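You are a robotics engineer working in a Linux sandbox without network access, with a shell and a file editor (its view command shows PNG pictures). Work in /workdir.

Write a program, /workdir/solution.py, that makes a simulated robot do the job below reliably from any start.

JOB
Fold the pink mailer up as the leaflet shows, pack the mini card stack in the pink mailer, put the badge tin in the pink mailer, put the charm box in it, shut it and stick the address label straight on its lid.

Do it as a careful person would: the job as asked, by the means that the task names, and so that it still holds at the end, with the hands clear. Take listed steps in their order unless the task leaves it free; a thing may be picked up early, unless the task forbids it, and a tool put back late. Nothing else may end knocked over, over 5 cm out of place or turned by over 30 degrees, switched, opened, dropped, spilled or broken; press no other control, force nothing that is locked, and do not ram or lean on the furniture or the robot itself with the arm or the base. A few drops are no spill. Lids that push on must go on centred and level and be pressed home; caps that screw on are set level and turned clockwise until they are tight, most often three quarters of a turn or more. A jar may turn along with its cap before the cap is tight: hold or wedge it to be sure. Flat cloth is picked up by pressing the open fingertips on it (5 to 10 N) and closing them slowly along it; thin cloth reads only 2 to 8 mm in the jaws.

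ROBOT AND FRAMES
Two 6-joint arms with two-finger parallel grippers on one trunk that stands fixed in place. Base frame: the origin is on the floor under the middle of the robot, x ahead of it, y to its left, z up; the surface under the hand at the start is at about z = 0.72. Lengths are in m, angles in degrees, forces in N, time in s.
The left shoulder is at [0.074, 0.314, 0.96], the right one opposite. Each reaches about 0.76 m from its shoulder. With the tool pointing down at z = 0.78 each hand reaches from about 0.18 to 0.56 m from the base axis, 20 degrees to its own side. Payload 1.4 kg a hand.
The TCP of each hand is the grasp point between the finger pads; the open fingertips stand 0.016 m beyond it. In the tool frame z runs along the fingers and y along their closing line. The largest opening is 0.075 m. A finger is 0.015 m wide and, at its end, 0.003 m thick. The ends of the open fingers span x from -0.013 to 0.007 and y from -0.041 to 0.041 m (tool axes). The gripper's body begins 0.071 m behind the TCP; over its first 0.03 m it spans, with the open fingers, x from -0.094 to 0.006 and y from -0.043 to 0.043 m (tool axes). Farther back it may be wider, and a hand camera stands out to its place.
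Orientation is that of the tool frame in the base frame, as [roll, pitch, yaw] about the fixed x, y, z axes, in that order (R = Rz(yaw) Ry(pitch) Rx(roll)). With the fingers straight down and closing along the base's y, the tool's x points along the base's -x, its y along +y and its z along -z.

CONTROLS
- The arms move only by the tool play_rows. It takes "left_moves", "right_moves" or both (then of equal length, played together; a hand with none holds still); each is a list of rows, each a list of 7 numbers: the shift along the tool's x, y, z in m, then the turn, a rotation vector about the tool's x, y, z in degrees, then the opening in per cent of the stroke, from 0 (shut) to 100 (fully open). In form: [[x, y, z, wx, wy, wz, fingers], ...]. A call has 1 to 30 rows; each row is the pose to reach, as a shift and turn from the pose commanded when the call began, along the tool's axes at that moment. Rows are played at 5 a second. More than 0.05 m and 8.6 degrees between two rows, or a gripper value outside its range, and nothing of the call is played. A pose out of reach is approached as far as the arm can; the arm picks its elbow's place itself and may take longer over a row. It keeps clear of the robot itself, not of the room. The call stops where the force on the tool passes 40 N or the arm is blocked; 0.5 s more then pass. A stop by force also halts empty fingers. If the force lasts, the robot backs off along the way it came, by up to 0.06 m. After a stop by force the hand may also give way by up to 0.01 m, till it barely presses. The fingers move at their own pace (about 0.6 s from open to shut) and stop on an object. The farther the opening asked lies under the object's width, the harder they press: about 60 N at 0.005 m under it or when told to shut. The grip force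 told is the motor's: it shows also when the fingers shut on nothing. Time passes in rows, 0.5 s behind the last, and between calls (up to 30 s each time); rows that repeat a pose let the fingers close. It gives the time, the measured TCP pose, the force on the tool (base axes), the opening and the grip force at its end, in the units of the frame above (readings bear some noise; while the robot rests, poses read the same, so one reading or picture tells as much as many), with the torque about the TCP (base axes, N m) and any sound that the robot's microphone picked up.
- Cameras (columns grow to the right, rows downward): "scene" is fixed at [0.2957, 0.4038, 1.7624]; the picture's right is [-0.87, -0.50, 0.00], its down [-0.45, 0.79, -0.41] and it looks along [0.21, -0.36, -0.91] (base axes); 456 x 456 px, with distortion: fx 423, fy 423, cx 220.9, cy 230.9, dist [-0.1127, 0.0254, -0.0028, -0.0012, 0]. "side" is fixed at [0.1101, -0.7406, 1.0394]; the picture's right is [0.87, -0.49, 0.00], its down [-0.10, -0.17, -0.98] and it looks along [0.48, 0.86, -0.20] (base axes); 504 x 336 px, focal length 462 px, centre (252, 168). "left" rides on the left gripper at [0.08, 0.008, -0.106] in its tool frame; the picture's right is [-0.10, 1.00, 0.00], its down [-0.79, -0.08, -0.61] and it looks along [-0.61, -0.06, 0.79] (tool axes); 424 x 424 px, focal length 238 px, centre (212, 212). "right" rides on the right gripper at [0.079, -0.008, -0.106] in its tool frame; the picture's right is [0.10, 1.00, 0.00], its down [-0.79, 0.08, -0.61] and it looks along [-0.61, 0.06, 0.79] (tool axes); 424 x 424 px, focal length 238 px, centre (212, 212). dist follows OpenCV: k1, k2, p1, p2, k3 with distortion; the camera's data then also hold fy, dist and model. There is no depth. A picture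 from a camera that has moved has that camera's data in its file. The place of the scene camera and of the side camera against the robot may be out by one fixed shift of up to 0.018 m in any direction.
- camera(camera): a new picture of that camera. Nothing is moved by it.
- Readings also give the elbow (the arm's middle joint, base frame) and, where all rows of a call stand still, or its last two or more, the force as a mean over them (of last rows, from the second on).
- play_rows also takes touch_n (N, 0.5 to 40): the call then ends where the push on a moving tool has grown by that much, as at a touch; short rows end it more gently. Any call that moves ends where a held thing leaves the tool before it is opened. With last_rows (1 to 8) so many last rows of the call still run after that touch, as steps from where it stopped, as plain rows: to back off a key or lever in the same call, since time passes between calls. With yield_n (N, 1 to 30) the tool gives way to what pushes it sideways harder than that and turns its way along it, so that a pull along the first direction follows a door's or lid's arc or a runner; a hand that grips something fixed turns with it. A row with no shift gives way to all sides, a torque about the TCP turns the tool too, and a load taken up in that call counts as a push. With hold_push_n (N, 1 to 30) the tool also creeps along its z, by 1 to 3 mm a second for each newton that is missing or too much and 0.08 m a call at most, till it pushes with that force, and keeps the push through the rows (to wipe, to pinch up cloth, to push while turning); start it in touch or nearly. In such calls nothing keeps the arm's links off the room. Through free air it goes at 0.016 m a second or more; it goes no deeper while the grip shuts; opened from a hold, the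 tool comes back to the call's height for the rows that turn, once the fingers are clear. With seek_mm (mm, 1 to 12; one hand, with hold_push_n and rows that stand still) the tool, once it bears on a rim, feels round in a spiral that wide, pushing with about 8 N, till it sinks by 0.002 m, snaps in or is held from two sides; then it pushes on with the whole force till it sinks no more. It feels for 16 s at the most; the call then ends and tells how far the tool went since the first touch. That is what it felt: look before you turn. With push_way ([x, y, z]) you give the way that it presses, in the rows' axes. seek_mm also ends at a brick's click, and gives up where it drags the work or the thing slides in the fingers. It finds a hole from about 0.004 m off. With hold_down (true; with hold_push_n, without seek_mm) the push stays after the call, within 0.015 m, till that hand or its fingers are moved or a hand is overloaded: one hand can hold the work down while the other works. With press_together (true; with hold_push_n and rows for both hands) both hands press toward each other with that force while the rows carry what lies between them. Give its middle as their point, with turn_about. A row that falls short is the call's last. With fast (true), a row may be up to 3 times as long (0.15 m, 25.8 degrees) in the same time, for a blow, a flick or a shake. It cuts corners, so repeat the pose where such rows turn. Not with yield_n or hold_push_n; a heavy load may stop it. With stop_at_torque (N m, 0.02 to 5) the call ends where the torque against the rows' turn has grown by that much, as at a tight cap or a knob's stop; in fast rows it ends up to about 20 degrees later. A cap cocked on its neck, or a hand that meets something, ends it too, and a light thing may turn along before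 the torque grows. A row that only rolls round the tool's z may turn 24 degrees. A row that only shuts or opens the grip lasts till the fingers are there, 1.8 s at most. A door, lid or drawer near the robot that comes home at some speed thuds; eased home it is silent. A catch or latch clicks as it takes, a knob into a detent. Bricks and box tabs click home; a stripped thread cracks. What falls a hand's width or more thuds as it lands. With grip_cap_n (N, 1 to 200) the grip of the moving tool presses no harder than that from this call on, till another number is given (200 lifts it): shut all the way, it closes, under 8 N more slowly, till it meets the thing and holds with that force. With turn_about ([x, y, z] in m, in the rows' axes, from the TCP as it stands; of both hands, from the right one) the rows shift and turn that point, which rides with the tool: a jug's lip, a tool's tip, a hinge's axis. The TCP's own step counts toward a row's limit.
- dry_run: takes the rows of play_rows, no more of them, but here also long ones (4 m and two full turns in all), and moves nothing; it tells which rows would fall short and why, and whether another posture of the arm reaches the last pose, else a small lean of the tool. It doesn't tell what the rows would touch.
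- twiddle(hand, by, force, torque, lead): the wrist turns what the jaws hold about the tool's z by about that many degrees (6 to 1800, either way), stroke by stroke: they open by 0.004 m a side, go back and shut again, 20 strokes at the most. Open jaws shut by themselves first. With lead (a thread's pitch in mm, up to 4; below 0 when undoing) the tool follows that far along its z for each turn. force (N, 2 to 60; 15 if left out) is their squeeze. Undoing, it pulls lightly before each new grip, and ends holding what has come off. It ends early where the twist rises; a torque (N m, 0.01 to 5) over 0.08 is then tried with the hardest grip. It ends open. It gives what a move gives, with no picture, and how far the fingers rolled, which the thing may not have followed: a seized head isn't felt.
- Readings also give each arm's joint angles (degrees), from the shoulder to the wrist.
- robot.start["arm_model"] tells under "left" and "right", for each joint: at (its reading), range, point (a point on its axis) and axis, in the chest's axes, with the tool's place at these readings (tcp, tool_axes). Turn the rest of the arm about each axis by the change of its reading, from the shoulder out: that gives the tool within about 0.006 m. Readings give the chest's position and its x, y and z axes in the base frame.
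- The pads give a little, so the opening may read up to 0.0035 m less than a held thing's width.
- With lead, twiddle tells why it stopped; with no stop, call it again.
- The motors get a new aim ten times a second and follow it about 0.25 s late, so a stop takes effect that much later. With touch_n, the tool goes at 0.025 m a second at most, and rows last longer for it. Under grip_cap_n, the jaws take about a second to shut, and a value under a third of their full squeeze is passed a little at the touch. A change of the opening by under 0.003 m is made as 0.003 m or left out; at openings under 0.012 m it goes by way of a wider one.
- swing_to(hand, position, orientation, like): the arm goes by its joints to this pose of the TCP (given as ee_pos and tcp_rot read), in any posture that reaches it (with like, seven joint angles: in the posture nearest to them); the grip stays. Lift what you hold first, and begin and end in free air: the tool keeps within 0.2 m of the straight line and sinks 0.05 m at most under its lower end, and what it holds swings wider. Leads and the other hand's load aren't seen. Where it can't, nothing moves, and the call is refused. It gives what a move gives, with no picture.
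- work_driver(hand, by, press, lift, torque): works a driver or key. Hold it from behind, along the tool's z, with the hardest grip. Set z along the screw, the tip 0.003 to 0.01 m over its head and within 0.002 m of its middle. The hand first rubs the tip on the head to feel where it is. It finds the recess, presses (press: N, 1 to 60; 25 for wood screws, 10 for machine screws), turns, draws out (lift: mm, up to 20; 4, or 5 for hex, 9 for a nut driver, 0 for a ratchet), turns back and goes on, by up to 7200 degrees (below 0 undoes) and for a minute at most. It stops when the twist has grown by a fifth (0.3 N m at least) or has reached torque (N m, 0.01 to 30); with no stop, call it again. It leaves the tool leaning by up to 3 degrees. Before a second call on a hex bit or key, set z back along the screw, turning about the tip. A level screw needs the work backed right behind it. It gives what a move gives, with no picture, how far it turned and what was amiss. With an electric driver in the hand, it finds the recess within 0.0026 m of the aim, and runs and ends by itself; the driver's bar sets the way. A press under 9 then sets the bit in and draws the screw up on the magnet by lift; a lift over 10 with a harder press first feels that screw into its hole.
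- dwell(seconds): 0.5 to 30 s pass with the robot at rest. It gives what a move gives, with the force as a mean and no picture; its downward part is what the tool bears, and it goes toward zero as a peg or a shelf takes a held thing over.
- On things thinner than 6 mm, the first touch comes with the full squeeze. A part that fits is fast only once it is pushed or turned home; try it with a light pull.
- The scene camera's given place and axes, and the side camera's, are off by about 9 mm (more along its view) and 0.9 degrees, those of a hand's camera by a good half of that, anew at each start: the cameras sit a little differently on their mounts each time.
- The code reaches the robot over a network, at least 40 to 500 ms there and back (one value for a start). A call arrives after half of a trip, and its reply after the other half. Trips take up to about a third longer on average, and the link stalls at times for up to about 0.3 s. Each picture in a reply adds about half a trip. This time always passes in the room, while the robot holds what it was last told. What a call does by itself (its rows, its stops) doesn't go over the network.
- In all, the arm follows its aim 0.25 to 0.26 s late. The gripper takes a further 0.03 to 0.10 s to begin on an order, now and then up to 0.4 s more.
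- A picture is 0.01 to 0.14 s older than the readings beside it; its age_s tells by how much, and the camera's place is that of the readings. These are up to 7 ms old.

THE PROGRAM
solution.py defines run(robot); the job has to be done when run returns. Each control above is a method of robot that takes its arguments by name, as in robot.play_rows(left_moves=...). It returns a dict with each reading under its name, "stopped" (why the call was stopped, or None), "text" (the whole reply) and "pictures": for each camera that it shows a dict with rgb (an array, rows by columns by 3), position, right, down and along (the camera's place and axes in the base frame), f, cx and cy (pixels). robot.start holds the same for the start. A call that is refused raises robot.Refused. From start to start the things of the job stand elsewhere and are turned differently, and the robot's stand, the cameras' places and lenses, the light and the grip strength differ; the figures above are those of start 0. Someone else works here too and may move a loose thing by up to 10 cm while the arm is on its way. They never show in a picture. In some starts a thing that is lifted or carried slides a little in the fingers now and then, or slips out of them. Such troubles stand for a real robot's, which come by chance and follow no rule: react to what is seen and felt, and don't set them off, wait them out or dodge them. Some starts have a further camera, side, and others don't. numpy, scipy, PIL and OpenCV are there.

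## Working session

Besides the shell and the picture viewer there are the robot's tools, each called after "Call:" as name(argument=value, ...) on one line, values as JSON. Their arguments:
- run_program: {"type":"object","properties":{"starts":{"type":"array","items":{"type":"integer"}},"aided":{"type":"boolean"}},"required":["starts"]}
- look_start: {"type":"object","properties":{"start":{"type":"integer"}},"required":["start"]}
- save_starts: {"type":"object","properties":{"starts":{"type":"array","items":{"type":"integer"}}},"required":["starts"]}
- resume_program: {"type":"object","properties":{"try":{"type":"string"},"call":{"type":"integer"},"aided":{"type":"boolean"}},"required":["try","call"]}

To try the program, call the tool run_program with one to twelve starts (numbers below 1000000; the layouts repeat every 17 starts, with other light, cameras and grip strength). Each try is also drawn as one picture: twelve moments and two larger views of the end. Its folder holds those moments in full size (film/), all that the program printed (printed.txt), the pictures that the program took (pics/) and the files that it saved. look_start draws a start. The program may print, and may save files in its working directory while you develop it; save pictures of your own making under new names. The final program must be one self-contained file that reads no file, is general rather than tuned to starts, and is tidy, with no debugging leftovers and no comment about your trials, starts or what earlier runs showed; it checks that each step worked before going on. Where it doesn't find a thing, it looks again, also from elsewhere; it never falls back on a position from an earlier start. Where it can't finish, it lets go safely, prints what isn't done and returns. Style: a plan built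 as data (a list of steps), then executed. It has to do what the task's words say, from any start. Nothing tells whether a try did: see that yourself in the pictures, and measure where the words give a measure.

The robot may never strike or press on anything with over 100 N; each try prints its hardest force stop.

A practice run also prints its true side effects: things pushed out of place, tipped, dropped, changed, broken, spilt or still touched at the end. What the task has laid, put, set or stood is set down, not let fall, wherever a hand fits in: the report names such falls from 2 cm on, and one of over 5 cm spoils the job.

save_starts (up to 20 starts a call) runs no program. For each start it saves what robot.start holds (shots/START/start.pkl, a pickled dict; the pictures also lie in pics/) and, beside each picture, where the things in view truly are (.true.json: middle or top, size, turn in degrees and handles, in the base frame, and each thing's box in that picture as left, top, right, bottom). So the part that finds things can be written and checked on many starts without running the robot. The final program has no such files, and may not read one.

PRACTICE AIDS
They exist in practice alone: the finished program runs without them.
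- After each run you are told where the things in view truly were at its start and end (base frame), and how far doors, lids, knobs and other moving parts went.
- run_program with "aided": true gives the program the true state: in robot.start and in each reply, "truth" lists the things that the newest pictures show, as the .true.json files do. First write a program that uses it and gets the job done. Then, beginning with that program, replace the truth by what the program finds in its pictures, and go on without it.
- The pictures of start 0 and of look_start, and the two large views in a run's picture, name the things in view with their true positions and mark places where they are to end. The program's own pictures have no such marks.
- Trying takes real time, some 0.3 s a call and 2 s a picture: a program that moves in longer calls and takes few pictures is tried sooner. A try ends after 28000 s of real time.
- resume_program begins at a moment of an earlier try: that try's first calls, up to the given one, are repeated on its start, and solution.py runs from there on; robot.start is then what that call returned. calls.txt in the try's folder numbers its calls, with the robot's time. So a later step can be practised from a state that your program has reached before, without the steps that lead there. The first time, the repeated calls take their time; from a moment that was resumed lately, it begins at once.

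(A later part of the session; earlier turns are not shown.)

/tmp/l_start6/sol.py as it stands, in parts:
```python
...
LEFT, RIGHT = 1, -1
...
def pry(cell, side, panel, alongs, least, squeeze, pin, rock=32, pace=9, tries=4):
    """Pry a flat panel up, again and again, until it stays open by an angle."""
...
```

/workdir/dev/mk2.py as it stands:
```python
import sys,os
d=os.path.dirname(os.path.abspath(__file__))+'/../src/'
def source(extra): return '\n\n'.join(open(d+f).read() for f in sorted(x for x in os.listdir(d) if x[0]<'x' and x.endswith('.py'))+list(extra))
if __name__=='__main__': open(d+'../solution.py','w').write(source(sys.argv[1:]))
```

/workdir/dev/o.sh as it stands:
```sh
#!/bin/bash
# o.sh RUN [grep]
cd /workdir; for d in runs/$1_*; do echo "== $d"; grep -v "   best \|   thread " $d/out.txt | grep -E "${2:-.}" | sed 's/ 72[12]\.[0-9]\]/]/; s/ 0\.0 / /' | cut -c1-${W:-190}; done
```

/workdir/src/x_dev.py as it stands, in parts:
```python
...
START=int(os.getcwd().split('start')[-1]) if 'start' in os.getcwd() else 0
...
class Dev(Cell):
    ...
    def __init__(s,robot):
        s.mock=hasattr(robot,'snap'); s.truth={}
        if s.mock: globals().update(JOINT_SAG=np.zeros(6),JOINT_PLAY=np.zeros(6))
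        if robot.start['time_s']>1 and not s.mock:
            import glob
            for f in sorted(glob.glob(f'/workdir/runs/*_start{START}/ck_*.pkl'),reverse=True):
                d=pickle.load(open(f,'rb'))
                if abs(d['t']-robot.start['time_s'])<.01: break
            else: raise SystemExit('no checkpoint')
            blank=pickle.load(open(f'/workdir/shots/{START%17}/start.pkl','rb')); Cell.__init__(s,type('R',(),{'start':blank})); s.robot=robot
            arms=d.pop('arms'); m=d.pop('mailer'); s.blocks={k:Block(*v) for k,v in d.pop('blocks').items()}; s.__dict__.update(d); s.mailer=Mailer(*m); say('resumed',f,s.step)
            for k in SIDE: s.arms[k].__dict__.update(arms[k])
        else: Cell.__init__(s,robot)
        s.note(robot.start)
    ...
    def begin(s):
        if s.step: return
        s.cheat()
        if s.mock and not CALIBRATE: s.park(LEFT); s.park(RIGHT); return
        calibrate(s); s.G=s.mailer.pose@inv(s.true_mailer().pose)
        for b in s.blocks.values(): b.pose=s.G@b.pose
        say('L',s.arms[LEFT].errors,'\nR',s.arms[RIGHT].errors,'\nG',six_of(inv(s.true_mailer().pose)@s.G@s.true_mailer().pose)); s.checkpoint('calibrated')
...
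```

Call:
run_program(starts=[6,15,10,14], aided=true)

```text
start 6: the program ran to its end; ended at 60 s after 40 calls; force stops 0; side effects: none; picture: runs/037_start6/film.png
truly, at the start (base frame, m): pink mailer middle [0.379, 0.035, 0.721], turned -98.0 degrees; mini card stack middle [0.535, 0.41, 0.734], turned 20.0 degrees; pink mailer inside top [0.383, 0.034, 0.723], turned -98.0 degrees; badge tin middle [0.579, 0.329, 0.734], turned 6.0 degrees; charm box middle [0.576, 0.234, 0.734], turned 11.0 degrees; address label middle [0.458, -0.385, 0.795], turned -66.0 degrees; pink mailer right front ear middle [0.284, -0.061, 0.721], turned to -0.0 degrees (shut 90.0, open 0.0); pink mailer front wall middle [0.297, 0.046, 0.721], turned to 0.0 degrees (shut 90.0, open 0.0); pink mailer right outer wall middle [0.363, -0.084, 0.721], turned to -0.0 degrees (shut 90.0, open 0.0); pink mailer right wall top middle [0.358, -0.118, 0.721], turned to -0.0 degrees (shut 90.0, open 0.0); pink mailer right inner wall middle [0.354, -0.152, 0.721], turned to -0.0 degrees (shut 90.0, open 0.0); pink mailer right back ear middle [0.445, -0.082, 0.721], turned to 0.0 degrees (shut 90.0, open 0.0); pink mailer back wall middle [0.461, 0.024, 0.721], turned to -0.0 degrees (shut 90.0, open 0.0); pink mailer left front ear middle [0.312, 0.152, 0.721], turned to -0.0 degrees (shut 90.0, open 0.0); pink mailer left outer wall middle [0.395, 0.154, 0.721], turned to -0.0 degrees (shut 90.0, open 0.0); pink mailer right lid wing middle [0.528, -0.086, 0.721], turned to 0.0 degrees (shut 90.0, open 0.0)
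truly, at the end (base frame, m): pink mailer middle [0.376, 0.035, 0.722], turned -98.0 degrees; mini card stack middle [0.535, 0.41, 0.734], turned 20.0 degrees; pink mailer inside top [0.38, 0.035, 0.723], turned -98.0 degrees; badge tin middle [0.579, 0.329, 0.734], turned 6.0 degrees; charm box middle [0.576, 0.234, 0.734], turned 11.0 degrees; address label middle [0.458, -0.385, 0.795], turned -66.0 degrees; pink mailer front wall middle [0.294, 0.046, 0.727], turned to 11.0 degrees (shut 90.0, open 0.0); pink mailer right front ear middle [0.281, -0.06, 0.727], turned to 0.1 degrees (shut 90.0, open 0.0); pink mailer right outer wall middle [0.359, -0.084, 0.722], turned to 0.1 degrees (shut 90.0, open 0.0); pink mailer right wall top middle [0.355, -0.118, 0.722], turned to 0.0 degrees (shut 90.0, open 0.0); pink mailer right inner wall middle [0.35, -0.152, 0.722], turned to -0.0 degrees (shut 90.0, open 0.0); pink mailer left front ear middle [0.31, 0.153, 0.727], turned to 0.0 degrees (shut 90.0, open 0.0); pink mailer right back ear middle [0.442, -0.082, 0.722], turned to 0.0 degrees (shut 90.0, open 0.0); pink mailer back wall middle [0.458, 0.024, 0.722], turned to -0.0 degrees (shut 90.0, open 0.0); pink mailer left outer wall middle [0.392, 0.154, 0.722], turned to 0.3 degrees (shut 90.0, open 0.0); pink mailer left wall top middle [0.396, 0.189, 0.722], turned to -0.1 degrees (shut 90.0, open 0.0)
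truly, parts that move: pink mailer right front ear turns from 90 (shut) to 0 (open) degrees: -0 at the start, -0 to 0.1 on the way, 0.1 at the end; pink mailer front wall turns from 90 (shut) to 0 (open) degrees: 0 at the start, 0 to 11 on the way, 11 at the end; pink mailer right outer wall turns from 90 (shut) to 0 (open) degrees: -0 at the start, -0 to 0.2 on the way, 0.1 at the end; pink mailer right wall top turns from 90 (shut) to 0 (open) degrees: -0 at the start, -0 to -0 on the way, 0 at the end; pink mailer right inner wall turns from 90 (shut) to 0 (open) degrees: -0 at the start, -0 to -0 on the way, -0 at the end; pink mailer right back ear turns from 90 (shut) to 0 (open) degrees: 0 at the start, 0 to 0 on the way, 0 at the end; pink mailer back wall turns from 90 (shut) to 0 (open) degrees: -0 at the start, -0 to -0 on the way, -0 at the end; pink mailer left front ear turns from 90 (shut) to 0 (open) degrees: -0 at the start, -0 to -0 on the way, 0 at the end

start 15: the program ran to its end; ended at 49 s after 40 calls; force stops 0; side effects: none; picture: runs/037_start15/film.png
truly, at the start (base frame, m): pink mailer middle [0.407, -0.016, 0.721], turned -105.0 degrees; mini card stack middle [0.285, 0.364, 0.734], turned 99.0 degrees; pink mailer inside top [0.411, -0.017, 0.723], turned -105.0 degrees; badge tin middle [0.373, 0.392, 0.734], turned 85.0 degrees; charm box middle [0.466, 0.37, 0.734], turned 90.0 degrees; address label middle [0.425, -0.42, 0.795], turned -100.0 degrees; label feeder middle [0.468, -0.427, 0.757], turned -100.0 degrees; gift project board middle [0.376, 0.362, 0.723], turned 95.0 degrees; pink mailer left front ear middle [0.356, 0.109, 0.721], turned to -0.0 degrees (shut 90.0, open 0.0); pink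 mailer left inner wall middle [0.456, 0.166, 0.721], turned to -0.0 degrees (shut 90.0, open 0.0); pink mailer right inner wall middle [0.358, -0.198, 0.721], turned to -0.0 degrees (shut 90.0, open 0.0); pink mailer left wall top middle [0.447, 0.133, 0.721], turned to -0.0 degrees (shut 90.0, open 0.0); pink mailer left outer wall middle [0.438, 0.1, 0.721], turned to -0.0 degrees (shut 90.0, open 0.0); pink mailer right wall top middle [0.367, -0.166, 0.721], turned to -0.0 degrees (shut 90.0, open 0.0); pink mailer front wall middle [0.327, 0.005, 0.721], turned to 0.0 degrees (shut 90.0, open 0.0); pink mailer right outer wall middle [0.376, -0.132, 0.721], turned to -0.0 degrees (shut 90.0, open 0.0)
truly, at the end (base frame, m): pink mailer middle [0.397, -0.014, 0.722], turned -105.0 degrees; mini card stack middle [0.285, 0.364, 0.734], turned 99.0 degrees; pink mailer inside top [0.401, -0.015, 0.723], turned -105.0 degrees; badge tin middle [0.373, 0.392, 0.734], turned 85.0 degrees; charm box middle [0.466, 0.37, 0.734], turned 90.0 degrees; address label middle [0.425, -0.42, 0.795], turned -100.0 degrees; pink mailer front wall middle [0.318, 0.008, 0.722], turned to 0.1 degrees (shut 90.0, open 0.0); pink mailer right front ear middle [0.29, -0.096, 0.722], turned to 0.2 degrees (shut 90.0, open 0.0); pink mailer right outer wall middle [0.366, -0.13, 0.722], turned to 0.2 degrees (shut 90.0, open 0.0); pink mailer left front ear middle [0.347, 0.111, 0.722], turned to 0.2 degrees (shut 90.0, open 0.0); pink mailer right wall top middle [0.356, -0.163, 0.722], turned to -0.0 degrees (shut 90.0, open 0.0); pink mailer left outer wall middle [0.429, 0.102, 0.722], turned to 0.3 degrees (shut 90.0, open 0.0); pink mailer back wall middle [0.478, -0.036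, 0.722], turned to -0.0 degrees (shut 90.0, open 0.0); pink mailer right inner wall middle [0.348, -0.196, 0.722], turned to -0.0 degrees (shut 90.0, open 0.0); pink mailer right back ear middle [0.448, -0.139, 0.722], turned to 0.0 degrees (shut 90.0, open 0.0); pink mailer left wall top middle [0.438, 0.135, 0.722], turned to -0.1 degrees (shut 90.0, open 0.0)
truly, parts that move: pink mailer left front ear turns from 90 (shut) to 0 (open) degrees: -0 at the start, -0 to 0.2 on the way, 0.2 at the end; pink mailer left inner wall turns from 90 (shut) to 0 (open) degrees: -0 at the start, -0 to -0 on the way, -0 at the end; pink mailer right inner wall turns from 90 (shut) to 0 (open) degrees: -0 at the start, -0 to -0 on the way, -0 at the end; pink mailer left wall top turns from 90 (shut) to 0 (open) degrees: -0 at the start, -0.1 to -0 on the way, -0.1 at the end; pink mailer left outer wall turns from 90 (shut) to 0 (open) degrees: -0 at the start, -0 to 0.3 on the way, 0.3 at the end; pink mailer right wall top turns from 90 (shut) to 0 (open) degrees: -0 at the start, -0 to -0 on the way, -0 at the end; pink mailer front wall turns from 90 (shut) to 0 (open) degrees: 0 at the start, 0 to 0.1 on the way, 0.1 at the end; pink mailer right outer wall turns from 90 (shut) to 0 (open) degrees: -0 at the start, -0 to 0.2 on the way, 0.2 at the end

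start 10: the program ran to its end; ended at 56 s after 40 calls; force stops 0; side effects: none; picture: runs/037_start10/film.png
truly, at the start (base frame, m): pink mailer middle [0.343, -0.035, 0.721], turned -111.0 degrees; mini card stack middle [0.353, 0.382, 0.734], turned 81.0 degrees; pink mailer inside top [0.347, -0.036, 0.723], turned -111.0 degrees; badge tin middle [0.445, 0.382, 0.734], turned 67.0 degrees; charm box middle [0.526, 0.333, 0.734], turned 72.0 degrees; address label middle [0.381, -0.304, 0.795], turned -101.0 degrees; pink mailer front wall middle [0.266, -0.005, 0.721], turned to 0.0 degrees (shut 90.0, open 0.0); pink mailer right front ear middle [0.228, -0.106, 0.721], turned to -0.0 degrees (shut 90.0, open 0.0); pink mailer left front ear middle [0.306, 0.095, 0.721], turned to -0.0 degrees (shut 90.0, open 0.0); pink mailer right outer wall middle [0.3, -0.147, 0.721], turned to -0.0 degrees (shut 90.0, open 0.0); pink mailer right wall top middle [0.288, -0.179, 0.721], turned to -0.0 degrees (shut 90.0, open 0.0); pink mailer left outer wall middle [0.386, 0.077, 0.721], turned to -0.0 degrees (shut 90.0, open 0.0); pink mailer back wall middle [0.421, -0.065, 0.721], turned to -0.0 degrees (shut 90.0, open 0.0); pink mailer right back ear middle [0.381, -0.164, 0.721], turned to 0.0 degrees (shut 90.0, open 0.0); pink mailer right inner wall middle [0.275, -0.211, 0.721], turned to -0.0 degrees (shut 90.0, open 0.0); pink mailer left wall top middle [0.399, 0.11, 0.721], turned to -0.0 degrees (shut 90.0, open 0.0)
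truly, at the end (base frame, m): pink mailer middle [0.344, -0.038, 0.722], turned -111.0 degrees; mini card stack middle [0.353, 0.382, 0.734], turned 81.0 degrees; pink mailer inside top [0.348, -0.039, 0.723], turned -111.0 degrees; badge tin middle [0.445, 0.382, 0.734], turned 67.0 degrees; charm box middle [0.526, 0.333, 0.734], turned 72.0 degrees; address label middle [0.381, -0.304, 0.795], turned -101.0 degrees; pink mailer left front ear middle [0.306, 0.092, 0.722], turned to 0.1 degrees (shut 90.0, open 0.0); pink mailer front wall middle [0.267, -0.008, 0.722], turned to 0.8 degrees (shut 90.0, open 0.0); pink mailer left outer wall middle [0.387, 0.075, 0.722], turned to 0.2 degrees (shut 90.0, open 0.0); pink mailer left wall top middle [0.399, 0.107, 0.722], turned to -0.0 degrees (shut 90.0, open 0.0); pink mailer left inner wall middle [0.412, 0.139, 0.722], turned to -0.0 degrees (shut 90.0, open 0.0); pink mailer right front ear middle [0.23, -0.109, 0.722], turned to -0.0 degrees (shut 90.0, open 0.0); pink mailer left back ear middle [0.459, 0.034, 0.722], turned to 0.0 degrees (shut 90.0, open 0.0); pink mailer back wall middle [0.422, -0.067, 0.722], turned to -0.0 degrees (shut 90.0, open 0.0); pink mailer right outer wall middle [0.302, -0.15, 0.722], turned to 0.1 degrees (shut 90.0, open 0.0); pink mailer right wall top middle [0.289, -0.182, 0.722], turned to -0.0 degrees (shut 90.0, open 0.0)
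truly, parts that move: pink mailer front wall turns from 90 (shut) to 0 (open) degrees: 0 at the start, 0 to 0.8 on the way, 0.8 at the end; pink mailer right front ear turns from 90 (shut) to 0 (open) degrees: -0 at the start, -0 to -0 on the way, -0 at the end; pink mailer left front ear turns from 90 (shut) to 0 (open) degrees: -0 at the start, -0 to 0.1 on the way, 0.1 at the end; pink mailer right outer wall turns from 90 (shut) to 0 (open) degrees: -0 at the start, -0 to 0.1 on the way, 0.1 at the end; pink mailer right wall top turns from 90 (shut) to 0 (open) degrees: -0 at the start, -0 to -0 on the way, -0 at the end; pink mailer left outer wall turns from 90 (shut) to 0 (open) degrees: -0 at the start, -0 to 0.2 on the way, 0.2 at the end; pink mailer back wall turns from 90 (shut) to 0 (open) degrees: -0 at the start, -0 to -0 on the way, -0 at the end; pink mailer right back ear turns from 90 (shut) to 0 (open) degrees: 0 at the start, 0 to 0 on the way, 0 at the end

start 14: the program ran to its end; ended at 32 s after 24 calls; force stops 1, the hardest at 40 N; side effects: swap box is still touched; picture: runs/037_start14/film.png
truly, at the start (base frame, m): pink mailer middle [0.421, -0.03, 0.721], turned -114.0 degrees; mini card stack middle [0.392, 0.455, 0.734], turned 1.0 degrees; pink mailer inside top [0.425, -0.032, 0.723], turned -114.0 degrees; badge tin middle [0.407, 0.364, 0.734], turned -13.0 degrees; charm box middle [0.372, 0.276, 0.734], turned -8.0 degrees; address label middle [0.516, -0.315, 0.795], turned -88.0 degrees; pink mailer left front ear middle [0.39, 0.101, 0.721], turned to -0.0 degrees (shut 90.0, open 0.0); pink mailer front wall middle [0.345, 0.003, 0.721], turned to 0.0 degrees (shut 90.0, open 0.0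); pink mailer left outer wall middle [0.47, 0.079, 0.721], turned to -0.0 degrees (shut 90.0, open 0.0); pink mailer left wall top middle [0.484, 0.111, 0.721], turned to -0.0 degrees (shut 90.0, open 0.0); pink mailer left inner wall middle [0.497, 0.142, 0.721], turned to -0.0 degrees (shut 90.0, open 0.0); pink mailer right inner wall middle [0.345, -0.203, 0.721], turned to -0.0 degrees (shut 90.0, open 0.0); gift project board middle [0.377, 0.366, 0.723], turned -3.0 degrees; pink mailer right wall top middle [0.359, -0.172, 0.721], turned to -0.0 degrees (shut 90.0, open 0.0); label feeder middle [0.56, -0.313, 0.757], turned -88.0 degrees; pink mailer right front ear middle [0.303, -0.096, 0.721], turned to -0.0 degrees (shut 90.0, open 0.0)
truly, at the end (base frame, m): pink mailer middle [0.418, -0.03, 0.721], turned -114.0 degrees; mini card stack middle [0.392, 0.455, 0.734], turned 1.0 degrees; pink mailer inside top [0.422, -0.032, 0.723], turned -114.0 degrees; badge tin middle [0.407, 0.364, 0.734], turned -13.0 degrees; charm box middle [0.372, 0.276, 0.734], turned -8.0 degrees; address label middle [0.516, -0.315, 0.795], turned -88.0 degrees; pink mailer front wall middle [0.343, 0.003, 0.728], turned to 11.4 degrees (shut 90.0, open 0.0); pink mailer right front ear middle [0.301, -0.095, 0.727], turned to 0.0 degrees (shut 90.0, open 0.0); pink mailer right outer wall middle [0.369, -0.14, 0.722], turned to 0.4 degrees (shut 90.0, open 0.0); pink mailer right wall top middle [0.355, -0.171, 0.722], turned to -0.0 degrees (shut 90.0, open 0.0); pink mailer right inner wall middle [0.341, -0.202, 0.722], turned to -0.0 degrees (shut 90.0, open 0.0); pink mailer left front ear middle [0.388, 0.101, 0.727], turned to -0.0 degrees (shut 90.0, open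 0.0); pink mailer right back ear middle [0.449, -0.162, 0.722], turned to 0.0 degrees (shut 90.0, open 0.0); pink mailer back wall middle [0.494, -0.064, 0.722], turned to 0.0 degrees (shut 90.0, open 0.0); pink mailer left outer wall middle [0.467, 0.08, 0.722], turned to 0.0 degrees (shut 90.0, open 0.0); pink mailer left wall top middle [0.481, 0.111, 0.722], turned to -0.0 degrees (shut 90.0, open 0.0)
truly, parts that move: pink mailer left front ear turns from 90 (shut) to 0 (open) degrees: -0 at the start, -0 to -0 on the way, -0 at the end; pink mailer front wall turns from 90 (shut) to 0 (open) degrees: 0 at the start, 0 to 11.4 on the way, 11.4 at the end; pink mailer left outer wall turns from 90 (shut) to 0 (open) degrees: -0 at the start, -0 to 0.1 on the way, 0 at the end; pink mailer left wall top turns from 90 (shut) to 0 (open) degrees: -0 at the start, -0 to -0 on the way, -0 at the end; pink mailer left inner wall turns from 90 (shut) to 0 (open) degrees: -0 at the start, -0 to -0 on the way, -0 at the end; pink mailer right inner wall turns from 90 (shut) to 0 (open) degrees: -0 at the start, -0 to -0 on the way, -0 at the end; pink mailer right wall top turns from 90 (shut) to 0 (open) degrees: -0 at the start, -0 to -0 on the way, -0 at the end; pink mailer right front ear turns from 90 (shut) to 0 (open) degrees: -0 at the start, -0 to -0 on the way, 0 at the end
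```

```bash
cd /workdir; dev/o.sh 037; cat runs/037_start6/calls.txt | tr '\n' ';' | cut -c1-900; ls runs/037_start6
```

```text
== runs/037_start10
   look #6 84 0.88 d[-0.7 -4.9  1.  -1.1 -0.5 -1.9] moved[-0.7 -4.9 -1.9] ±1.2 
   level [-1.2 -3.2]
   level [ 0.  -3.4]
#11 t18 in 58 tip[-88.3  51.7   1.5] err[-5.8  1.7  0.6] F[-4.1  3.  28.8] w70.6 lag [79. 14.] | [343. -35. 721.] -21.0 0 
#12 t19 up tip[-68.   50.6  24.5] err[1.9 0.6 1.5] F[ 2.6  0.9 22.2] w58.3 lag [72.  7.] | [343. -35. 721.] -21.0 0 
   look #17 80 0.88 d[-0.2 -5.   2.2 -1.4 -0.6 -1.9] moved[ 0.6 -0.1  0. ] ±1.3 fw=0±2(0)
   level [-2.1 -4.5]
   level [-0.4 -4.1]
#22 t32 in 58 tip[-88.2  52.7   1.1] err[-5.6  2.6  0.7] F[-4.7  2.2 28.4] w70.0 lag [79. 14.] | [344. -36. 721.] -21.0 0 
#23 t34 up tip[-68.6  51.1  24.5] err[1.3 1.  2. ] F[ 3.2  1.  22.3] w60.3 lag [72.  7.] | [344. -36. 721.] -21.0 0 
   look #28 76 0.87 d[-0.5 -5.5  2.8 -1.3 -0.5 -1.8] moved[ 1.  -1.1  0.1] ±1.3 fw=-0±3(0)
   level [-2.6 -4.7]
   level [-1.4 -4.7]
#33 t47 in 58 tip[-88.7  53.6  -0.3] err[-6.1  3.5  0.2] F[-4.7  5.1 31.4] w69.3 lag [79. 14.] | [345. -38. 721.] -21.0 0 
#34 t48 up tip[-68.1  52.6  23.1] err[1.9 2.5 1.5] F[ 2.4  0.6 22.3] w58.3 lag [72.  7.] | [344. -38. 721.] -21.0 0 fw=0.8
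   look #39 80 0.89 d[-0.2 -4.7  3.  -1.6 -0.5 -1.7] moved[ 1.1 -1.   0.1] ±1.3 fw=1±2(1)
         ~~~~^^^
  File "solution.py", line 1328, in main
    pry(c,RIGHT if START%17!=10 else LEFT,'front wall',(-50,-25,25,50),20,P,N,rock,pace,3)
    ~~~^^^^^^^^^^^^^^^^^^^^^^^^^^^^^^^^^^^^^^^^^^^^^^^^^^^^^^^^^^^^^^^^^^^^^^^^^^^^^^^^^^^
  File "solution.py", line 1146, in pry
    raise Trouble(f"the {panel} does not come up")
<run_path>.Trouble: the front wall does not come up
== runs/037_start14
   look #6 84 0.91 d[ 0.8 -5.4 -0.6 -0.5 -0.  -0.8] moved[ 0.8 -5.4 -0.8] ±0.5 
   level [0.5 0.7]
   level [0.7 1. ]
#11 t16 in 58 tip[-84.9 -49.8   2.4] err[-2.4  0.2  0. ] F[-0.8  1.1 18.1] w66.7 lag [48.  6.] | [419. -30. 721.] -24.0 0 
#12 t18 up tip[-74.5 -50.4  21.8] err[-2.9 -0.4 -3.5] F[ 0.  -0.4 15.3] w57.1 lag [50.  4.] | [419. -30. 721.] -24.0 0 fw=9
   look #17 84 0.83 d[-0.5 -4.7  0.2 -0.4 -0.2 -0.8] moved[-3.1 -0.1 -0. ] ±0.5 fw=9±3(9)
   level [0.1 0.2]
   level [0.1 0.2]
#22 t30 in 58 tip[-83.8 -49.7   1.9] err[-1.3  0.3  0.2] F[ 1.5  1.5 18.5] w67.9 lag [53.  6.] | [417. -30. 721.] -24.0 0 fw=9
   STOP #23 stopped in row 4 (right hand): the force on the tool passed its limit at 40 N (the readings are from after the stop); the commanded pose is now the measured one []
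    ~~~~~~~~~^^^^^^^^^^^^^^^^^^^^^^^^^^^^^^^^^^^^^^^^^^^^^^^^^^^^^^^^^^^^^^^^^^^^^^^^^^^^^^^^^^^^^^
  File "solution.py", line 476, in move
    self.play({side: rows + rows[-1:] * rest}, **options)
    ~~~~~~~~~^^^^^^^^^^^^^^^^^^^^^^^^^^^^^^^^^^^^^^^^^^^^
  File "solution.py", line 451, in play
    raise Trouble(f"a move ended early ({reply['stopped']})")
<run_path>.Trouble: a move ended early (stopped in row 4 (right hand): the force on the tool passed its limit at 40 N (the readings are from after the stop); the commanded pose is now the me
== runs/037_start15
   look #6 91 0.80 d[ -4.  -14.9   0.2  -0.1   0.8  -4.8] moved[ -4.  -14.9  -4.8] ±1.8 
   level [-1.2 -2.5]
   level [-0.9 -2.4]
#11 t15 in 58 tip[-81.3 -27.3  -0.1] err[ 1.1 -2.3  0. ] F[-1.1  1.5 23.4] w62.9 lag [61.  7.] | [404. -15. 722.] -15.0 0 
#12 t17 up tip[-75.6 -23.5  24.5] err[-2.9  1.5  3.9] F[ 0.1 -1.3 21.7] w58.8 lag [68.  4.] | [403. -15. 722.] -15.0 0 
   look #17 91 0.76 d[ -4.3 -13.7   0.6  -0.2   0.8  -4.4] moved[-3.6  1.1  0.4] ±1.4 fw=1±2(0)
   level [-1.4 -1.8]
   level [-1.3 -2.5]
#22 t28 in 58 tip[-81.1 -28.3  -0.5] err[ 1.3 -3.3 -0.2] F[ 0.   2.1 22.2] w64.5 lag [61.  7.] | [401. -14. 722.] -15.0 0 
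#23 t30 up tip[-75.3 -27.   23.8] err[-2.6 -2.   3.5] F[ 1.5 -0.2 21.5] w58.7 lag [67.  4.] | [400. -14. 721.] -15.0 0 
   look #28 92 0.75 d[ -3.7 -14.8   1.1  -0.2   0.9  -4.5] moved[-3.4 -1.5 -0.2] ±1.2 fw=1±2(0)
   level [-2.1 -2.3]
   level [-2.1 -3.1]
#33 t41 in 58 tip[-81.3 -28.4  -1. ] err[ 1.2 -3.4  0. ] F[-0.4 -0.1 23.3] w67.6 lag [60.  7.] | [398. -14. 722.] -15.0 0 
#34 t42 up tip[-74.6 -24.8  22.4] err[-1.9  0.2  2.7] F[-0.3 -1.  22.3] w57.1 lag [66.  4.] | [397. -14. 722.] -15.0 0 
   look #39 92 0.76 d[ -3.2 -14.3   1.1  -0.3   0.9  -4.9] moved[-2.3 -0.5 -0.4] ±1.2 fw=1±2(0)
         ~~~~^^^
  File "solution.py", line 1328, in main
    pry(c,RIGHT if START%17!=10 else LEFT,'front wall',(-50,-25,25,50),20,P,N,rock,pace,3)
    ~~~^^^^^^^^^^^^^^^^^^^^^^^^^^^^^^^^^^^^^^^^^^^^^^^^^^^^^^^^^^^^^^^^^^^^^^^^^^^^^^^^^^^
  File "solution.py", line 1146, in pry
    raise Trouble(f"the {panel} does not come up")
<run_path>.Trouble: the front wall does not come up
== runs/037_start6
   look #6 86 0.86 d[-2.7  1.9  8.8  0.9  1.6 -1. ] moved[-2.7  1.9 -1. ] ±0.5 
   level [-7.8 -8.3]
   level [-8.8 -9. ]
#11 t18 in 58 tip[-81.4 -54.4  -8.8] err[ 0.8 -4.3 -1.5] F[-0.6  2.8 23.9] w60.1 lag [63.  8.] | [378.  35. 722.] -8.0 0 
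#12 t20 up tip[-73.1 -54.8   9.3] err[-1.9 -4.6 -6.2] F[-0.4 -0.6 19. ] w58.0 lag [62.  3.] | [378.  35. 721.] -8.0 0 
   look #17 96 0.90 d[-1.7  1.7 12.7  1.6  2.  -1.4] moved[-0.2 -0.3 -0.3] ±0.5 fw=-3±2(0)
   level [-11.8 -12.2]
   level [-12.7 -12.9]
#22 t34 in 58 tip[-81.3 -55.9 -12.4] err[ 0.7 -5.6 -1.2] F[-1.3  2.  23. ] w59.8 lag [65.  9.] | [377.  35. 722.] -8.0 0 low=0.5
#23 t36 up tip[-72.8 -56.7   5.8] err[-1.8 -6.4 -5.9] F[ 0.4 -0.2 18.9] w58.1 lag [62.  3.] | [377.  35. 721.] -8.0 0 low=0.5
   look #28 98 0.90 d[-1.4  2.2 13.1  1.5  2.  -1.2] moved[-0.6  0.3  0.1] ±0.5 fw=-4±2(0)
   level [-13.6 -12.6]
   level [-16.4 -13.3]
#33 t50 in 58 tip[-84.5 -58.5 -13.5] err[-2.5 -8.1 -0.3] F[-2.4  1.5 23. ] w68.5 lag [58.  8.] | [376.  35. 721.] -8.0 0 
#34 t52 up tip[-74.6 -59.3   5.1] err[-2.6 -8.9 -5. ] F[ 3.3  2.6 17.9] w59.2 lag [60.  3.] | [376.  35. 721.] -8.0 0 fw=11
   look #39 86 0.82 d[-2.2  1.9 13.7  1.6  2.1 -1.5] moved[-1.8 -0.4 -0.2] ±0.4 fw=6±2(11)
         ~~~~^^^
  File "solution.py", line 1328, in main
    pry(c,RIGHT if START%17!=10 else LEFT,'front wall',(-50,-25,25,50),20,P,N,rock,pace,3)
    ~~~^^^^^^^^^^^^^^^^^^^^^^^^^^^^^^^^^^^^^^^^^^^^^^^^^^^^^^^^^^^^^^^^^^^^^^^^^^^^^^^^^^^
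  File "solution.py", line 1146, in pry
    raise Trouble(f"the {panel} does not come up")
<run_path>.Trouble: the front wall does not come up
1 1.7 s play_rows;2 4.8 s play_rows;3 8.1 s play_rows;4 9.6 s play_rows;5 10.9 s dwell;6 11.2 s camera;7 12.7 s play_rows;8 14.5 s play_rows;9 15.9 s play_rows;10 17.0 s play_rows;11 18.5 s play_rows;12 20.1 s play_rows;13 21.4 s play_rows;14 23.2 s play_rows;15 24.9 s play_rows;16 26.2 s dwell;17 26.5 s camera;18 28.2 s play_rows;19 30.1 s play_rows;20 31.5 s play_rows;21 32.5 s play_rows;22 34.1 s play_rows;23 35.7 s play_rows;24 37.1 s play_rows;25 38.9 s play_rows;26 40.5 s play_rows;27 41.8 s dwell;28 42.2 s camera;29 44.0 s play_rows;30 45.9 s play_rows;31 47.5 s play_rows;32 48.6 s play_rows;33 49.8 s play_rows;34 52.0 s play_rows;35 53.2 s play_rows;36 55.0 s play_rows;37 56.7 s play_rows;38 58.0 s dwell;39 58.3 s camera;40 59.8 s play_rows;
calls.txt
film
film.png
look_0006.jpg
look_0006.pkl
look_0017.jpg
look_0017.pkl
look_0028.jpg
look_0028.pkl
look_0039.jpg
look_0039.pkl
out.txt
pics
printed.txt
solution.py
```

```bash
cd /workdir && sed -i "s/s.mock=hasattr(robot,'snap')/s.mock=type(robot).__name__=='Sim'/" src/x_dev.py
cat > src/y3.py <<'E'
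def main(c):
    c.begin(); P,N,pace,rock={6:(12,22,9,34),15:(8,18,20,36),10:(12,20,20,36),14:(5,14,14,36)}[START%17]
    pry(c,RIGHT if START%17!=10 else LEFT,'front wall',(-50,-25,25,50),20,P,N,rock,pace,3)
E
python3 dev/mk2.py x_dev.py y3.py
```

```text
(no output)
```

Call:
run_program(starts=[6,15,14], aided=true)

```text
start 6: the program ran to its end; ended at 167 s after 91 calls; force stops 0; side effects: none; picture: runs/038_start6/film.png
truly, at the start (base frame, m): pink mailer middle [0.379, 0.035, 0.721], turned -98.0 degrees; mini card stack middle [0.535, 0.41, 0.734], turned 20.0 degrees; pink mailer inside top [0.383, 0.034, 0.723], turned -98.0 degrees; badge tin middle [0.579, 0.329, 0.734], turned 6.0 degrees; charm box middle [0.576, 0.234, 0.734], turned 11.0 degrees; address label middle [0.458, -0.385, 0.795], turned -66.0 degrees; pink mailer right front ear middle [0.284, -0.061, 0.721], turned to -0.0 degrees (shut 90.0, open 0.0); pink mailer front wall middle [0.297, 0.046, 0.721], turned to 0.0 degrees (shut 90.0, open 0.0); pink mailer right outer wall middle [0.363, -0.084, 0.721], turned to -0.0 degrees (shut 90.0, open 0.0); pink mailer right wall top middle [0.358, -0.118, 0.721], turned to -0.0 degrees (shut 90.0, open 0.0); pink mailer right inner wall middle [0.354, -0.152, 0.721], turned to -0.0 degrees (shut 90.0, open 0.0); pink mailer right back ear middle [0.445, -0.082, 0.721], turned to 0.0 degrees (shut 90.0, open 0.0); pink mailer back wall middle [0.461, 0.024, 0.721], turned to -0.0 degrees (shut 90.0, open 0.0); pink mailer left front ear middle [0.312, 0.152, 0.721], turned to -0.0 degrees (shut 90.0, open 0.0); pink mailer left outer wall middle [0.395, 0.154, 0.721], turned to -0.0 degrees (shut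 90.0, open 0.0); pink mailer right lid wing middle [0.528, -0.086, 0.721], turned to 0.0 degrees (shut 90.0, open 0.0)
truly, at the end (base frame, m): pink mailer middle [0.371, 0.035, 0.722], turned -99.0 degrees; mini card stack middle [0.535, 0.41, 0.734], turned 20.0 degrees; pink mailer inside top [0.375, 0.034, 0.723], turned -99.0 degrees; badge tin middle [0.579, 0.329, 0.734], turned 6.0 degrees; charm box middle [0.576, 0.234, 0.734], turned 11.0 degrees; address label middle [0.458, -0.385, 0.795], turned -66.0 degrees; pink mailer front wall middle [0.292, 0.047, 0.734], turned to 23.0 degrees (shut 90.0, open 0.0); pink mailer right front ear middle [0.277, -0.06, 0.733], turned to 0.0 degrees (shut 90.0, open 0.0); pink mailer right outer wall middle [0.354, -0.084, 0.722], turned to 0.5 degrees (shut 90.0, open 0.0); pink mailer right wall top middle [0.348, -0.118, 0.722], turned to 0.0 degrees (shut 90.0, open 0.0); pink mailer left front ear middle [0.309, 0.153, 0.733], turned to 0.0 degrees (shut 90.0, open 0.0); pink mailer right inner wall middle [0.343, -0.152, 0.722], turned to -0.0 degrees (shut 90.0, open 0.0); pink mailer back wall middle [0.454, 0.022, 0.722], turned to -0.1 degrees (shut 90.0, open 0.0); pink mailer right back ear middle [0.436, -0.084, 0.722], turned to 0.0 degrees (shut 90.0, open 0.0); pink mailer left outer wall middle [0.389, 0.153, 0.722], turned to 0.3 degrees (shut 90.0, open 0.0); pink mailer left wall top middle [0.394, 0.188, 0.722], turned to -0.2 degrees (shut 90.0, open 0.0)
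truly, parts that move: pink mailer right front ear turns from 90 (shut) to 0 (open) degrees: -0 at the start, -0 to -0 on the way, 0 at the end; pink mailer front wall turns from 90 (shut) to 0 (open) degrees: 0 at the start, 0 to 56.8 on the way, 23 at the end; pink mailer right outer wall turns from 90 (shut) to 0 (open) degrees: -0 at the start, -0 to 0.5 on the way, 0.5 at the end; pink mailer right wall top turns from 90 (shut) to 0 (open) degrees: -0 at the start, -0 to 0.1 on the way, 0 at the end; pink mailer right inner wall turns from 90 (shut) to 0 (open) degrees: -0 at the start, -0 to -0 on the way, -0 at the end; pink mailer right back ear turns from 90 (shut) to 0 (open) degrees: 0 at the start, 0 to 0 on the way, 0 at the end; pink mailer back wall turns from 90 (shut) to 0 (open) degrees: -0 at the start, -0.1 to -0 on the way, -0.1 at the end; pink mailer left front ear turns from 90 (shut) to 0 (open) degrees: -0 at the start, -0 to -0 on the way, 0 at the end

start 15: the program ran to its end; ended at 138 s after 93 calls; force stops 0; side effects: none; picture: runs/038_start15/film.png
truly, at the start (base frame, m): pink mailer middle [0.407, -0.016, 0.721], turned -105.0 degrees; mini card stack middle [0.285, 0.364, 0.734], turned 99.0 degrees; pink mailer inside top [0.411, -0.017, 0.723], turned -105.0 degrees; badge tin middle [0.373, 0.392, 0.734], turned 85.0 degrees; charm box middle [0.466, 0.37, 0.734], turned 90.0 degrees; address label middle [0.425, -0.42, 0.795], turned -100.0 degrees; label feeder middle [0.468, -0.427, 0.757], turned -100.0 degrees; gift project board middle [0.376, 0.362, 0.723], turned 95.0 degrees; pink mailer left front ear middle [0.356, 0.109, 0.721], turned to -0.0 degrees (shut 90.0, open 0.0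); pink mailer left inner wall middle [0.456, 0.166, 0.721], turned to -0.0 degrees (shut 90.0, open 0.0); pink mailer right inner wall middle [0.358, -0.198, 0.721], turned to -0.0 degrees (shut 90.0, open 0.0); pink mailer left wall top middle [0.447, 0.133, 0.721], turned to -0.0 degrees (shut 90.0, open 0.0); pink mailer left outer wall middle [0.438, 0.1, 0.721], turned to -0.0 degrees (shut 90.0, open 0.0); pink mailer right wall top middle [0.367, -0.166, 0.721], turned to -0.0 degrees (shut 90.0, open 0.0); pink mailer front wall middle [0.327, 0.005, 0.721], turned to 0.0 degrees (shut 90.0, open 0.0); pink mailer right outer wall middle [0.376, -0.132, 0.721], turned to -0.0 degrees (shut 90.0, open 0.0)
truly, at the end (base frame, m): pink mailer middle [0.397, -0.015, 0.722], turned -106.0 degrees; mini card stack middle [0.285, 0.364, 0.734], turned 99.0 degrees; pink mailer inside top [0.401, -0.016, 0.723], turned -106.0 degrees; badge tin middle [0.373, 0.392, 0.734], turned 85.0 degrees; charm box middle [0.466, 0.37, 0.734], turned 90.0 degrees; address label middle [0.425, -0.42, 0.795], turned -100.0 degrees; pink mailer front wall middle [0.322, 0.006, 0.737], turned to 30.6 degrees (shut 90.0, open 0.0); pink mailer right front ear middle [0.294, -0.098, 0.737], turned to 0.0 degrees (shut 90.0, open 0.0); pink mailer right outer wall middle [0.365, -0.131, 0.722], turned to 0.4 degrees (shut 90.0, open 0.0); pink mailer left front ear middle [0.351, 0.109, 0.737], turned to 0.0 degrees (shut 90.0, open 0.0); pink mailer right wall top middle [0.356, -0.164, 0.722], turned to -0.0 degrees (shut 90.0, open 0.0); pink mailer back wall middle [0.477, -0.037, 0.722], turned to -0.0 degrees (shut 90.0, open 0.0); pink mailer left outer wall middle [0.429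, 0.101, 0.722], turned to 0.1 degrees (shut 90.0, open 0.0); pink mailer right inner wall middle [0.346, -0.197, 0.722], turned to -0.0 degrees (shut 90.0, open 0.0); pink mailer right back ear middle [0.447, -0.14, 0.722], turned to 0.1 degrees (shut 90.0, open 0.0); pink mailer left wall top middle [0.439, 0.134, 0.722], turned to -0.0 degrees (shut 90.0, open 0.0)
truly, parts that move: pink mailer left front ear turns from 90 (shut) to 0 (open) degrees: -0 at the start, -0 to -0 on the way, 0 at the end; pink mailer left inner wall turns from 90 (shut) to 0 (open) degrees: -0 at the start, -0 to -0 on the way, -0 at the end; pink mailer right inner wall turns from 90 (shut) to 0 (open) degrees: -0 at the start, -0 to -0 on the way, -0 at the end; pink mailer left wall top turns from 90 (shut) to 0 (open) degrees: -0 at the start, -0 to -0 on the way, -0 at the end; pink mailer left outer wall turns from 90 (shut) to 0 (open) degrees: -0 at the start, -0 to 0.1 on the way, 0.1 at the end; pink mailer right wall top turns from 90 (shut) to 0 (open) degrees: -0 at the start, -0 to -0 on the way, -0 at the end; pink mailer front wall turns from 90 (shut) to 0 (open) degrees: 0 at the start, 0 to 64.7 on the way, 30.6 at the end; pink mailer right outer wall turns from 90 (shut) to 0 (open) degrees: -0 at the start, -0 to 0.5 on the way, 0.4 at the end

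start 14: the program ran to its end; ended at 145 s after 93 calls; force stops 0; side effects: none; picture: runs/038_start14/film.png
truly, at the start (base frame, m): pink mailer middle [0.421, -0.03, 0.721], turned -114.0 degrees; mini card stack middle [0.392, 0.455, 0.734], turned 1.0 degrees; pink mailer inside top [0.425, -0.032, 0.723], turned -114.0 degrees; badge tin middle [0.407, 0.364, 0.734], turned -13.0 degrees; charm box middle [0.372, 0.276, 0.734], turned -8.0 degrees; address label middle [0.516, -0.315, 0.795], turned -88.0 degrees; pink mailer left front ear middle [0.39, 0.101, 0.721], turned to -0.0 degrees (shut 90.0, open 0.0); pink mailer front wall middle [0.345, 0.003, 0.721], turned to 0.0 degrees (shut 90.0, open 0.0); pink mailer left outer wall middle [0.47, 0.079, 0.721], turned to -0.0 degrees (shut 90.0, open 0.0); pink mailer left wall top middle [0.484, 0.111, 0.721], turned to -0.0 degrees (shut 90.0, open 0.0); pink mailer left inner wall middle [0.497, 0.142, 0.721], turned to -0.0 degrees (shut 90.0, open 0.0); pink mailer right inner wall middle [0.345, -0.203, 0.721], turned to -0.0 degrees (shut 90.0, open 0.0); gift project board middle [0.377, 0.366, 0.723], turned -3.0 degrees; pink mailer right wall top middle [0.359, -0.172, 0.721], turned to -0.0 degrees (shut 90.0, open 0.0); label feeder middle [0.56, -0.313, 0.757], turned -88.0 degrees; pink mailer right front ear middle [0.303, -0.096, 0.721], turned to -0.0 degrees (shut 90.0, open 0.0)
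truly, at the end (base frame, m): pink mailer middle [0.413, -0.028, 0.722], turned -114.0 degrees; mini card stack middle [0.392, 0.455, 0.734], turned 1.0 degrees; pink mailer inside top [0.417, -0.029, 0.723], turned -114.0 degrees; badge tin middle [0.407, 0.364, 0.734], turned -13.0 degrees; charm box middle [0.372, 0.276, 0.734], turned -8.0 degrees; address label middle [0.516, -0.315, 0.795], turned -88.0 degrees; pink mailer front wall middle [0.338, 0.007, 0.723], turned to 2.6 degrees (shut 90.0, open 0.0); pink mailer right front ear middle [0.294, -0.092, 0.723], turned to 0.0 degrees (shut 90.0, open 0.0); pink mailer right outer wall middle [0.363, -0.137, 0.722], turned to 0.1 degrees (shut 90.0, open 0.0); pink mailer left front ear middle [0.384, 0.104, 0.723], turned to 0.0 degrees (shut 90.0, open 0.0); pink mailer right inner wall middle [0.335, -0.199, 0.722], turned to -0.0 degrees (shut 90.0, open 0.0); pink mailer back wall middle [0.489, -0.062, 0.722], turned to -0.0 degrees (shut 90.0, open 0.0); pink mailer right back ear middle [0.443, -0.159, 0.722], turned to 0.0 degrees (shut 90.0, open 0.0); pink mailer left outer wall middle [0.463, 0.082, 0.722], turned to 0.1 degrees (shut 90.0, open 0.0); pink mailer left wall top middle [0.477, 0.113, 0.722], turned to -0.0 degrees (shut 90.0, open 0.0); pink mailer left back ear middle [0.532, 0.037, 0.722], turned to 0.1 degrees (shut 90.0, open 0.0)
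truly, parts that move: pink mailer left front ear turns from 90 (shut) to 0 (open) degrees: -0 at the start, -0 to -0 on the way, 0 at the end; pink mailer front wall turns from 90 (shut) to 0 (open) degrees: 0 at the start, 0 to 3.2 on the way, 2.6 at the end; pink mailer left outer wall turns from 90 (shut) to 0 (open) degrees: -0 at the start, -0 to 0.1 on the way, 0.1 at the end; pink mailer left wall top turns from 90 (shut) to 0 (open) degrees: -0 at the start, -0 to -0 on the way, -0 at the end; pink mailer left inner wall turns from 90 (shut) to 0 (open) degrees: -0 at the start, -0 to -0 on the way, -0 at the end; pink mailer right inner wall turns from 90 (shut) to 0 (open) degrees: -0 at the start, -0 to -0 on the way, -0 at the end; pink mailer right wall top turns from 90 (shut) to 0 (open) degrees: -0 at the start, -0 to -0 on the way, -0 at the end; pink mailer right front ear turns from 90 (shut) to 0 (open) degrees: -0 at the start, -0 to -0 on the way, 0 at the end
```

```bash
cd /workdir; dev/o.sh 038
```

```text
== runs/038_start14
   misfits [0.5 0.7 3.3 2.9 3.3 1.7 3.4 1.  1.8 1.5 0.7 1.1 1.2 0.8 1.7 0.3]
L [ 0.5  2.  -1.2 -3.6 -0.   1.1 -6.1  2.8  0.4 -0.4 -1.9 -0.1  0.2 -1.7  3.4  0.5  0.1  0.3] 
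R [-0.8  1.4 -0.4 -0.7 -1.7 -1.1  5.2  0.9 -1.1  0.1 -1.8 -0.2 -6.4  0.6 -3.7 -0.   0.2 -0.4] 
G [10.7  2.4  0.   0.   0.  -0.4]
CHECKPOINT #52 t98 calibrated
   look #56 89 0.91 d[-0.9  2.6 -0.4 -0.1 -0.1  0.2] moved[-0.9  2.6  0.2] ±0.5 
   level [-0.7 -0.2]
   level [-0.6 -0.3]
#61 t110 in 58 tip[-81.8 -50.6   1. ] err[ 1.1 -0.4 -0.2] F[ 2.1  2.9 14.7] w69.9 lag [39.  4.] | [419. -30. 721.] -24.0 0 
#63 t112 up tip[-74.5 -51.2  22.6] err[-2.9 -1.2 -1.5] F[-1.6 -1.7 11.3] w58.5 lag [37.  2.] | [419. -29. 721.] -24.0 0 fw=2.4
   look #68 91 0.86 d[-0.6  3.   0.  -0.2 -0.1 -0. ] moved[-2.8  0.1 -0.2] ±0.5 fw=3±3(2)
   level [-1.2 -0.9]
   level [-1.2 -0.7]
#73 t123 in 58 tip[-82.6 -52.3   0.6] err[ 0.2 -2.   0. ] F[ 1.6  0.3 13.2] w67.0 lag [39.  4.] | [416. -29. 722.] -24.0 0 fw=2.4
#75 t125 up tip[-74.6 -52.6  22.4] err[-3.  -2.6 -1. ] F[-2.1 -3.  11.1] w59.4 lag [37.  2.] | [416. -29. 721.] -24.0 0 fw=3.2
   look #80 84 0.89 d[-1.4  3.5 -0.  -0.2 -0.1 -0.3] moved[-2.7 -0.3 -0.3] ±0.5 fw=4±3(3)
   level [-1.2 -0.8]
   level [-1.2 -0.7]
#85 t136 in 58 tip[-82.5 -50.8   0.6] err[ 0.4 -0.5  0. ] F[-0.2 -0.7 10.6] w67.6 lag [40.  4.] | [414. -28. 721.] -24.0 0 fw=3.2
#87 t138 up tip[-74.1 -51.3  22.5] err[-2.6 -1.3 -0.9] F[-1.8 -1.6 11. ] w59.1 lag [37.  3.] | [413. -28. 721.] -24.0 0 fw=2.6
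   look #92 87 0.86 d[-1.1  3.8  0.3 -0.1 -0.  -0.5] moved[-2.8 -0.1 -0.2] ±0.5 fw=2±3(3)
         ~~~~^^^
  File "solution.py", line 1328, in main
    pry(c,RIGHT if START%17!=10 else LEFT,'front wall',(-50,-25,25,50),20,P,N,rock,pace,3)
    ~~~^^^^^^^^^^^^^^^^^^^^^^^^^^^^^^^^^^^^^^^^^^^^^^^^^^^^^^^^^^^^^^^^^^^^^^^^^^^^^^^^^^^
  File "solution.py", line 1146, in pry
    raise Trouble(f"the {panel} does not come up")
<run_path>.Trouble: the front wall does not come up
== runs/038_start15
   misfits [0.4 1.5 0.8 1.3 2.1 0.8 0.8 0.8 0.7 1.7 1.2 1.2 3.9 1.4 1.5 0.3]
L [-0.8  0.9 -0.2  1.6 -1.1 -3.5  5.4 -4.  -4.8 -0.  -1.8  0.2 -0.6  0.6  5.4 -0.1 -0.4 -0.3] 
R [ 0.6  1.5 -0.9 -2.8 -0.  -4.3 -8.5 -0.9 -0.3  0.4 -1.6  0.2  0.6 -5.6  5.2  0.2  0.1  0.4] 
G [1.5 2.  0.  0.  0.  0.7]
CHECKPOINT #52 t93 calibrated
   look #56 110 0.88 d[ 0.1  0.5 -0.1 -0.4 -0.1  0.1] moved[0.1 0.5 0.1] ±1.3 
   level [-1.2 -0.7]
   level [-1.3 -0.8]
#61 t104 in 58 tip[-83.4 -29.1   1.4] err[-1.1 -4.3 -0.2] F[ 1.6 -0.1 19.8] w67.6 lag [55.  7.] | [405. -16. 721.] -15.0 0 
#63 t106 up tip[-77.3 -29.   23.1] err[-6.3 -4.1 -1.2] F[-1.3 -1.1 15.2] w59.1 lag [50.  3.] | [404. -15. 721.] -15.0 0 fw=10
   look #68 108 0.85 d[-0.2  1.   0.7 -0.2 -0.1 -0. ] moved[-3.1 -0.3 -0.2] ±2.0 fw=9±2(10)
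   level [-2.  -1.3]
   level [-2.1 -1.4]
#73 t117 in 58 tip[-83.3 -27.    0.8] err[-0.9 -2.1 -0.2] F[-0.5  0.4 20. ] w63.1 lag [56.  8.] | [401. -15. 722.] -15.0 0 fw=10
#75 t119 up tip[-80.  -27.8  23.2] err[-9.7 -2.9  0.1] F[-1.1 -0.9 14.8] w58.2 lag [51.  4.] | [401. -15. 721.] -15.0 0 fw=50
   look #80 101 0.85 d[ 0.2  0.9  0.4 -0.3 -0.2 -0.2] moved[-2.5 -0.9 -0.2] ±2.3 fw=20±2(20)
   level [-1.7 -0.9]
   level [-1.8 -0.9]
#85 t130 in 55 tip[-81.5 -27.6   1.3] err[ 0.9 -2.7  0. ] F[ 0.7 -1.4 21. ] w60.8 lag [56.  7.] | [397. -15. 722.] -16.0 0 fw=22 row=0.5
#87 t132 up tip[-77.4 -28.2  21.7] err[-8.6 -3.3 -0.6] F[-1.6 -1.6 16.5] w55.0 lag [50.  4.] | [397. -15. 721.] -16.0 0 fw=65 row=0.5
   look #92 95 0.87 d[ 0.1  2.1  0.4 -0.3 -0.2  0.6] moved[-4.2  1.1 -0.2] ±2.7 fw=29±2(31)
== runs/038_start6
   misfits [0.2 1.1 1.5 1.8 2.6 3.5 1.7 1.9 0.8 2.2 2.  1.3 1.9 3.3 1.3 0.2]
L [-0.4  1.3 -0.7  3.7 -0.4  1.4  3.1  1.5 -4.7 -0.2 -1.6  0.1 -0.9  0.9  6.   0.5  0.1 -0.2] 
R [-0.5  1.4 -0.3  1.  -1.9 -2.8 -2.5  1.5 -2.   0.6 -1.5 -0.1 -5.4  1.8  7.7  0.9  0.1  0.2] 
G [-8.9  0.3  0.   0.   0.   0.5]
CHECKPOINT #50 t110 calibrated
   look #54 92 0.91 d[ 0.5  1.5 -0.2 -0.2 -0.1  0.1] moved[0.5 1.5 0.1] ±0.4 
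   level [-1.6 -1.3]
   level [-1.8 -1.5]
#59 t123 in 58 tip[-84.  -54.6   0.1] err[-0.8 -3.7  0.1] F[ 1.1  2.3 22.5] w65.4 lag [63.  8.] | [375.  35. 722.] -8.0 0 
#61 t126 up tip[-80.9 -55.2  21.6] err[-8.4 -5.1 -0.2] F[-0.  -0.6 18.8] w59.4 lag [59.  3.] | [376.  35. 722.] -8.0 0 fw=10
   look #66 65 0.86 d[ 0.7  1.9  0.3 -0.2 -0.1 -0. ] moved[-2.8 -0.  -0.2] ±0.6 fw=10±3(10)
   level [-2.  -1.4]
   level [-2.5 -1.9]
#71 t140 in 58 tip[-83.6 -53.   -0.7] err[-0.4 -2.1 -0.2] F[ 1.2  1.5 22.6] w66.6 lag [64.  8.] | [373.  35. 722.] -8.0 0 fw=10 row=0.5
#73 t142 up tip[-79.5 -54.7  21.2] err[-7.8 -4.7  0.3] F[ 1.1  3.4 17.9] w58.5 lag [59.  2.] | [376.  35. 721.] -8.0 0 fw=46
   look #78 53 0.86 d[-0.4  1.2  0.7 -0.2 -0.  -0.4] moved[-1.1 -0.7 -0.3] ±0.7 fw=17±3(18)
   level [-2.5 -1.8]
   level [-2.5 -1.8]
#83 t156 in 56 tip[-83.2 -54.   -1.1] err[ 0.  -3.1 -0.7] F[ 1.3  1.3 22.6] w68.2 lag [63.  8.] | [373.  35. 721.] -8.0 0 fw=18 row=0.5
#85 t158 up tip[-80.8 -55.6  20. ] err[-10.1  -5.5  -0.2] F[ 0.1 -0.6 17.6] w56.1 lag [58.  3.] | [371.  35. 721.] -9.0 0 fw=57 row=0.5
   look #90 45 0.84 d[ 0.6  1.6  0.6 -0.1 -0.1  0.2] moved[-4.  -0.3 -0.4] ±1.0 fw=22±3(23)
```

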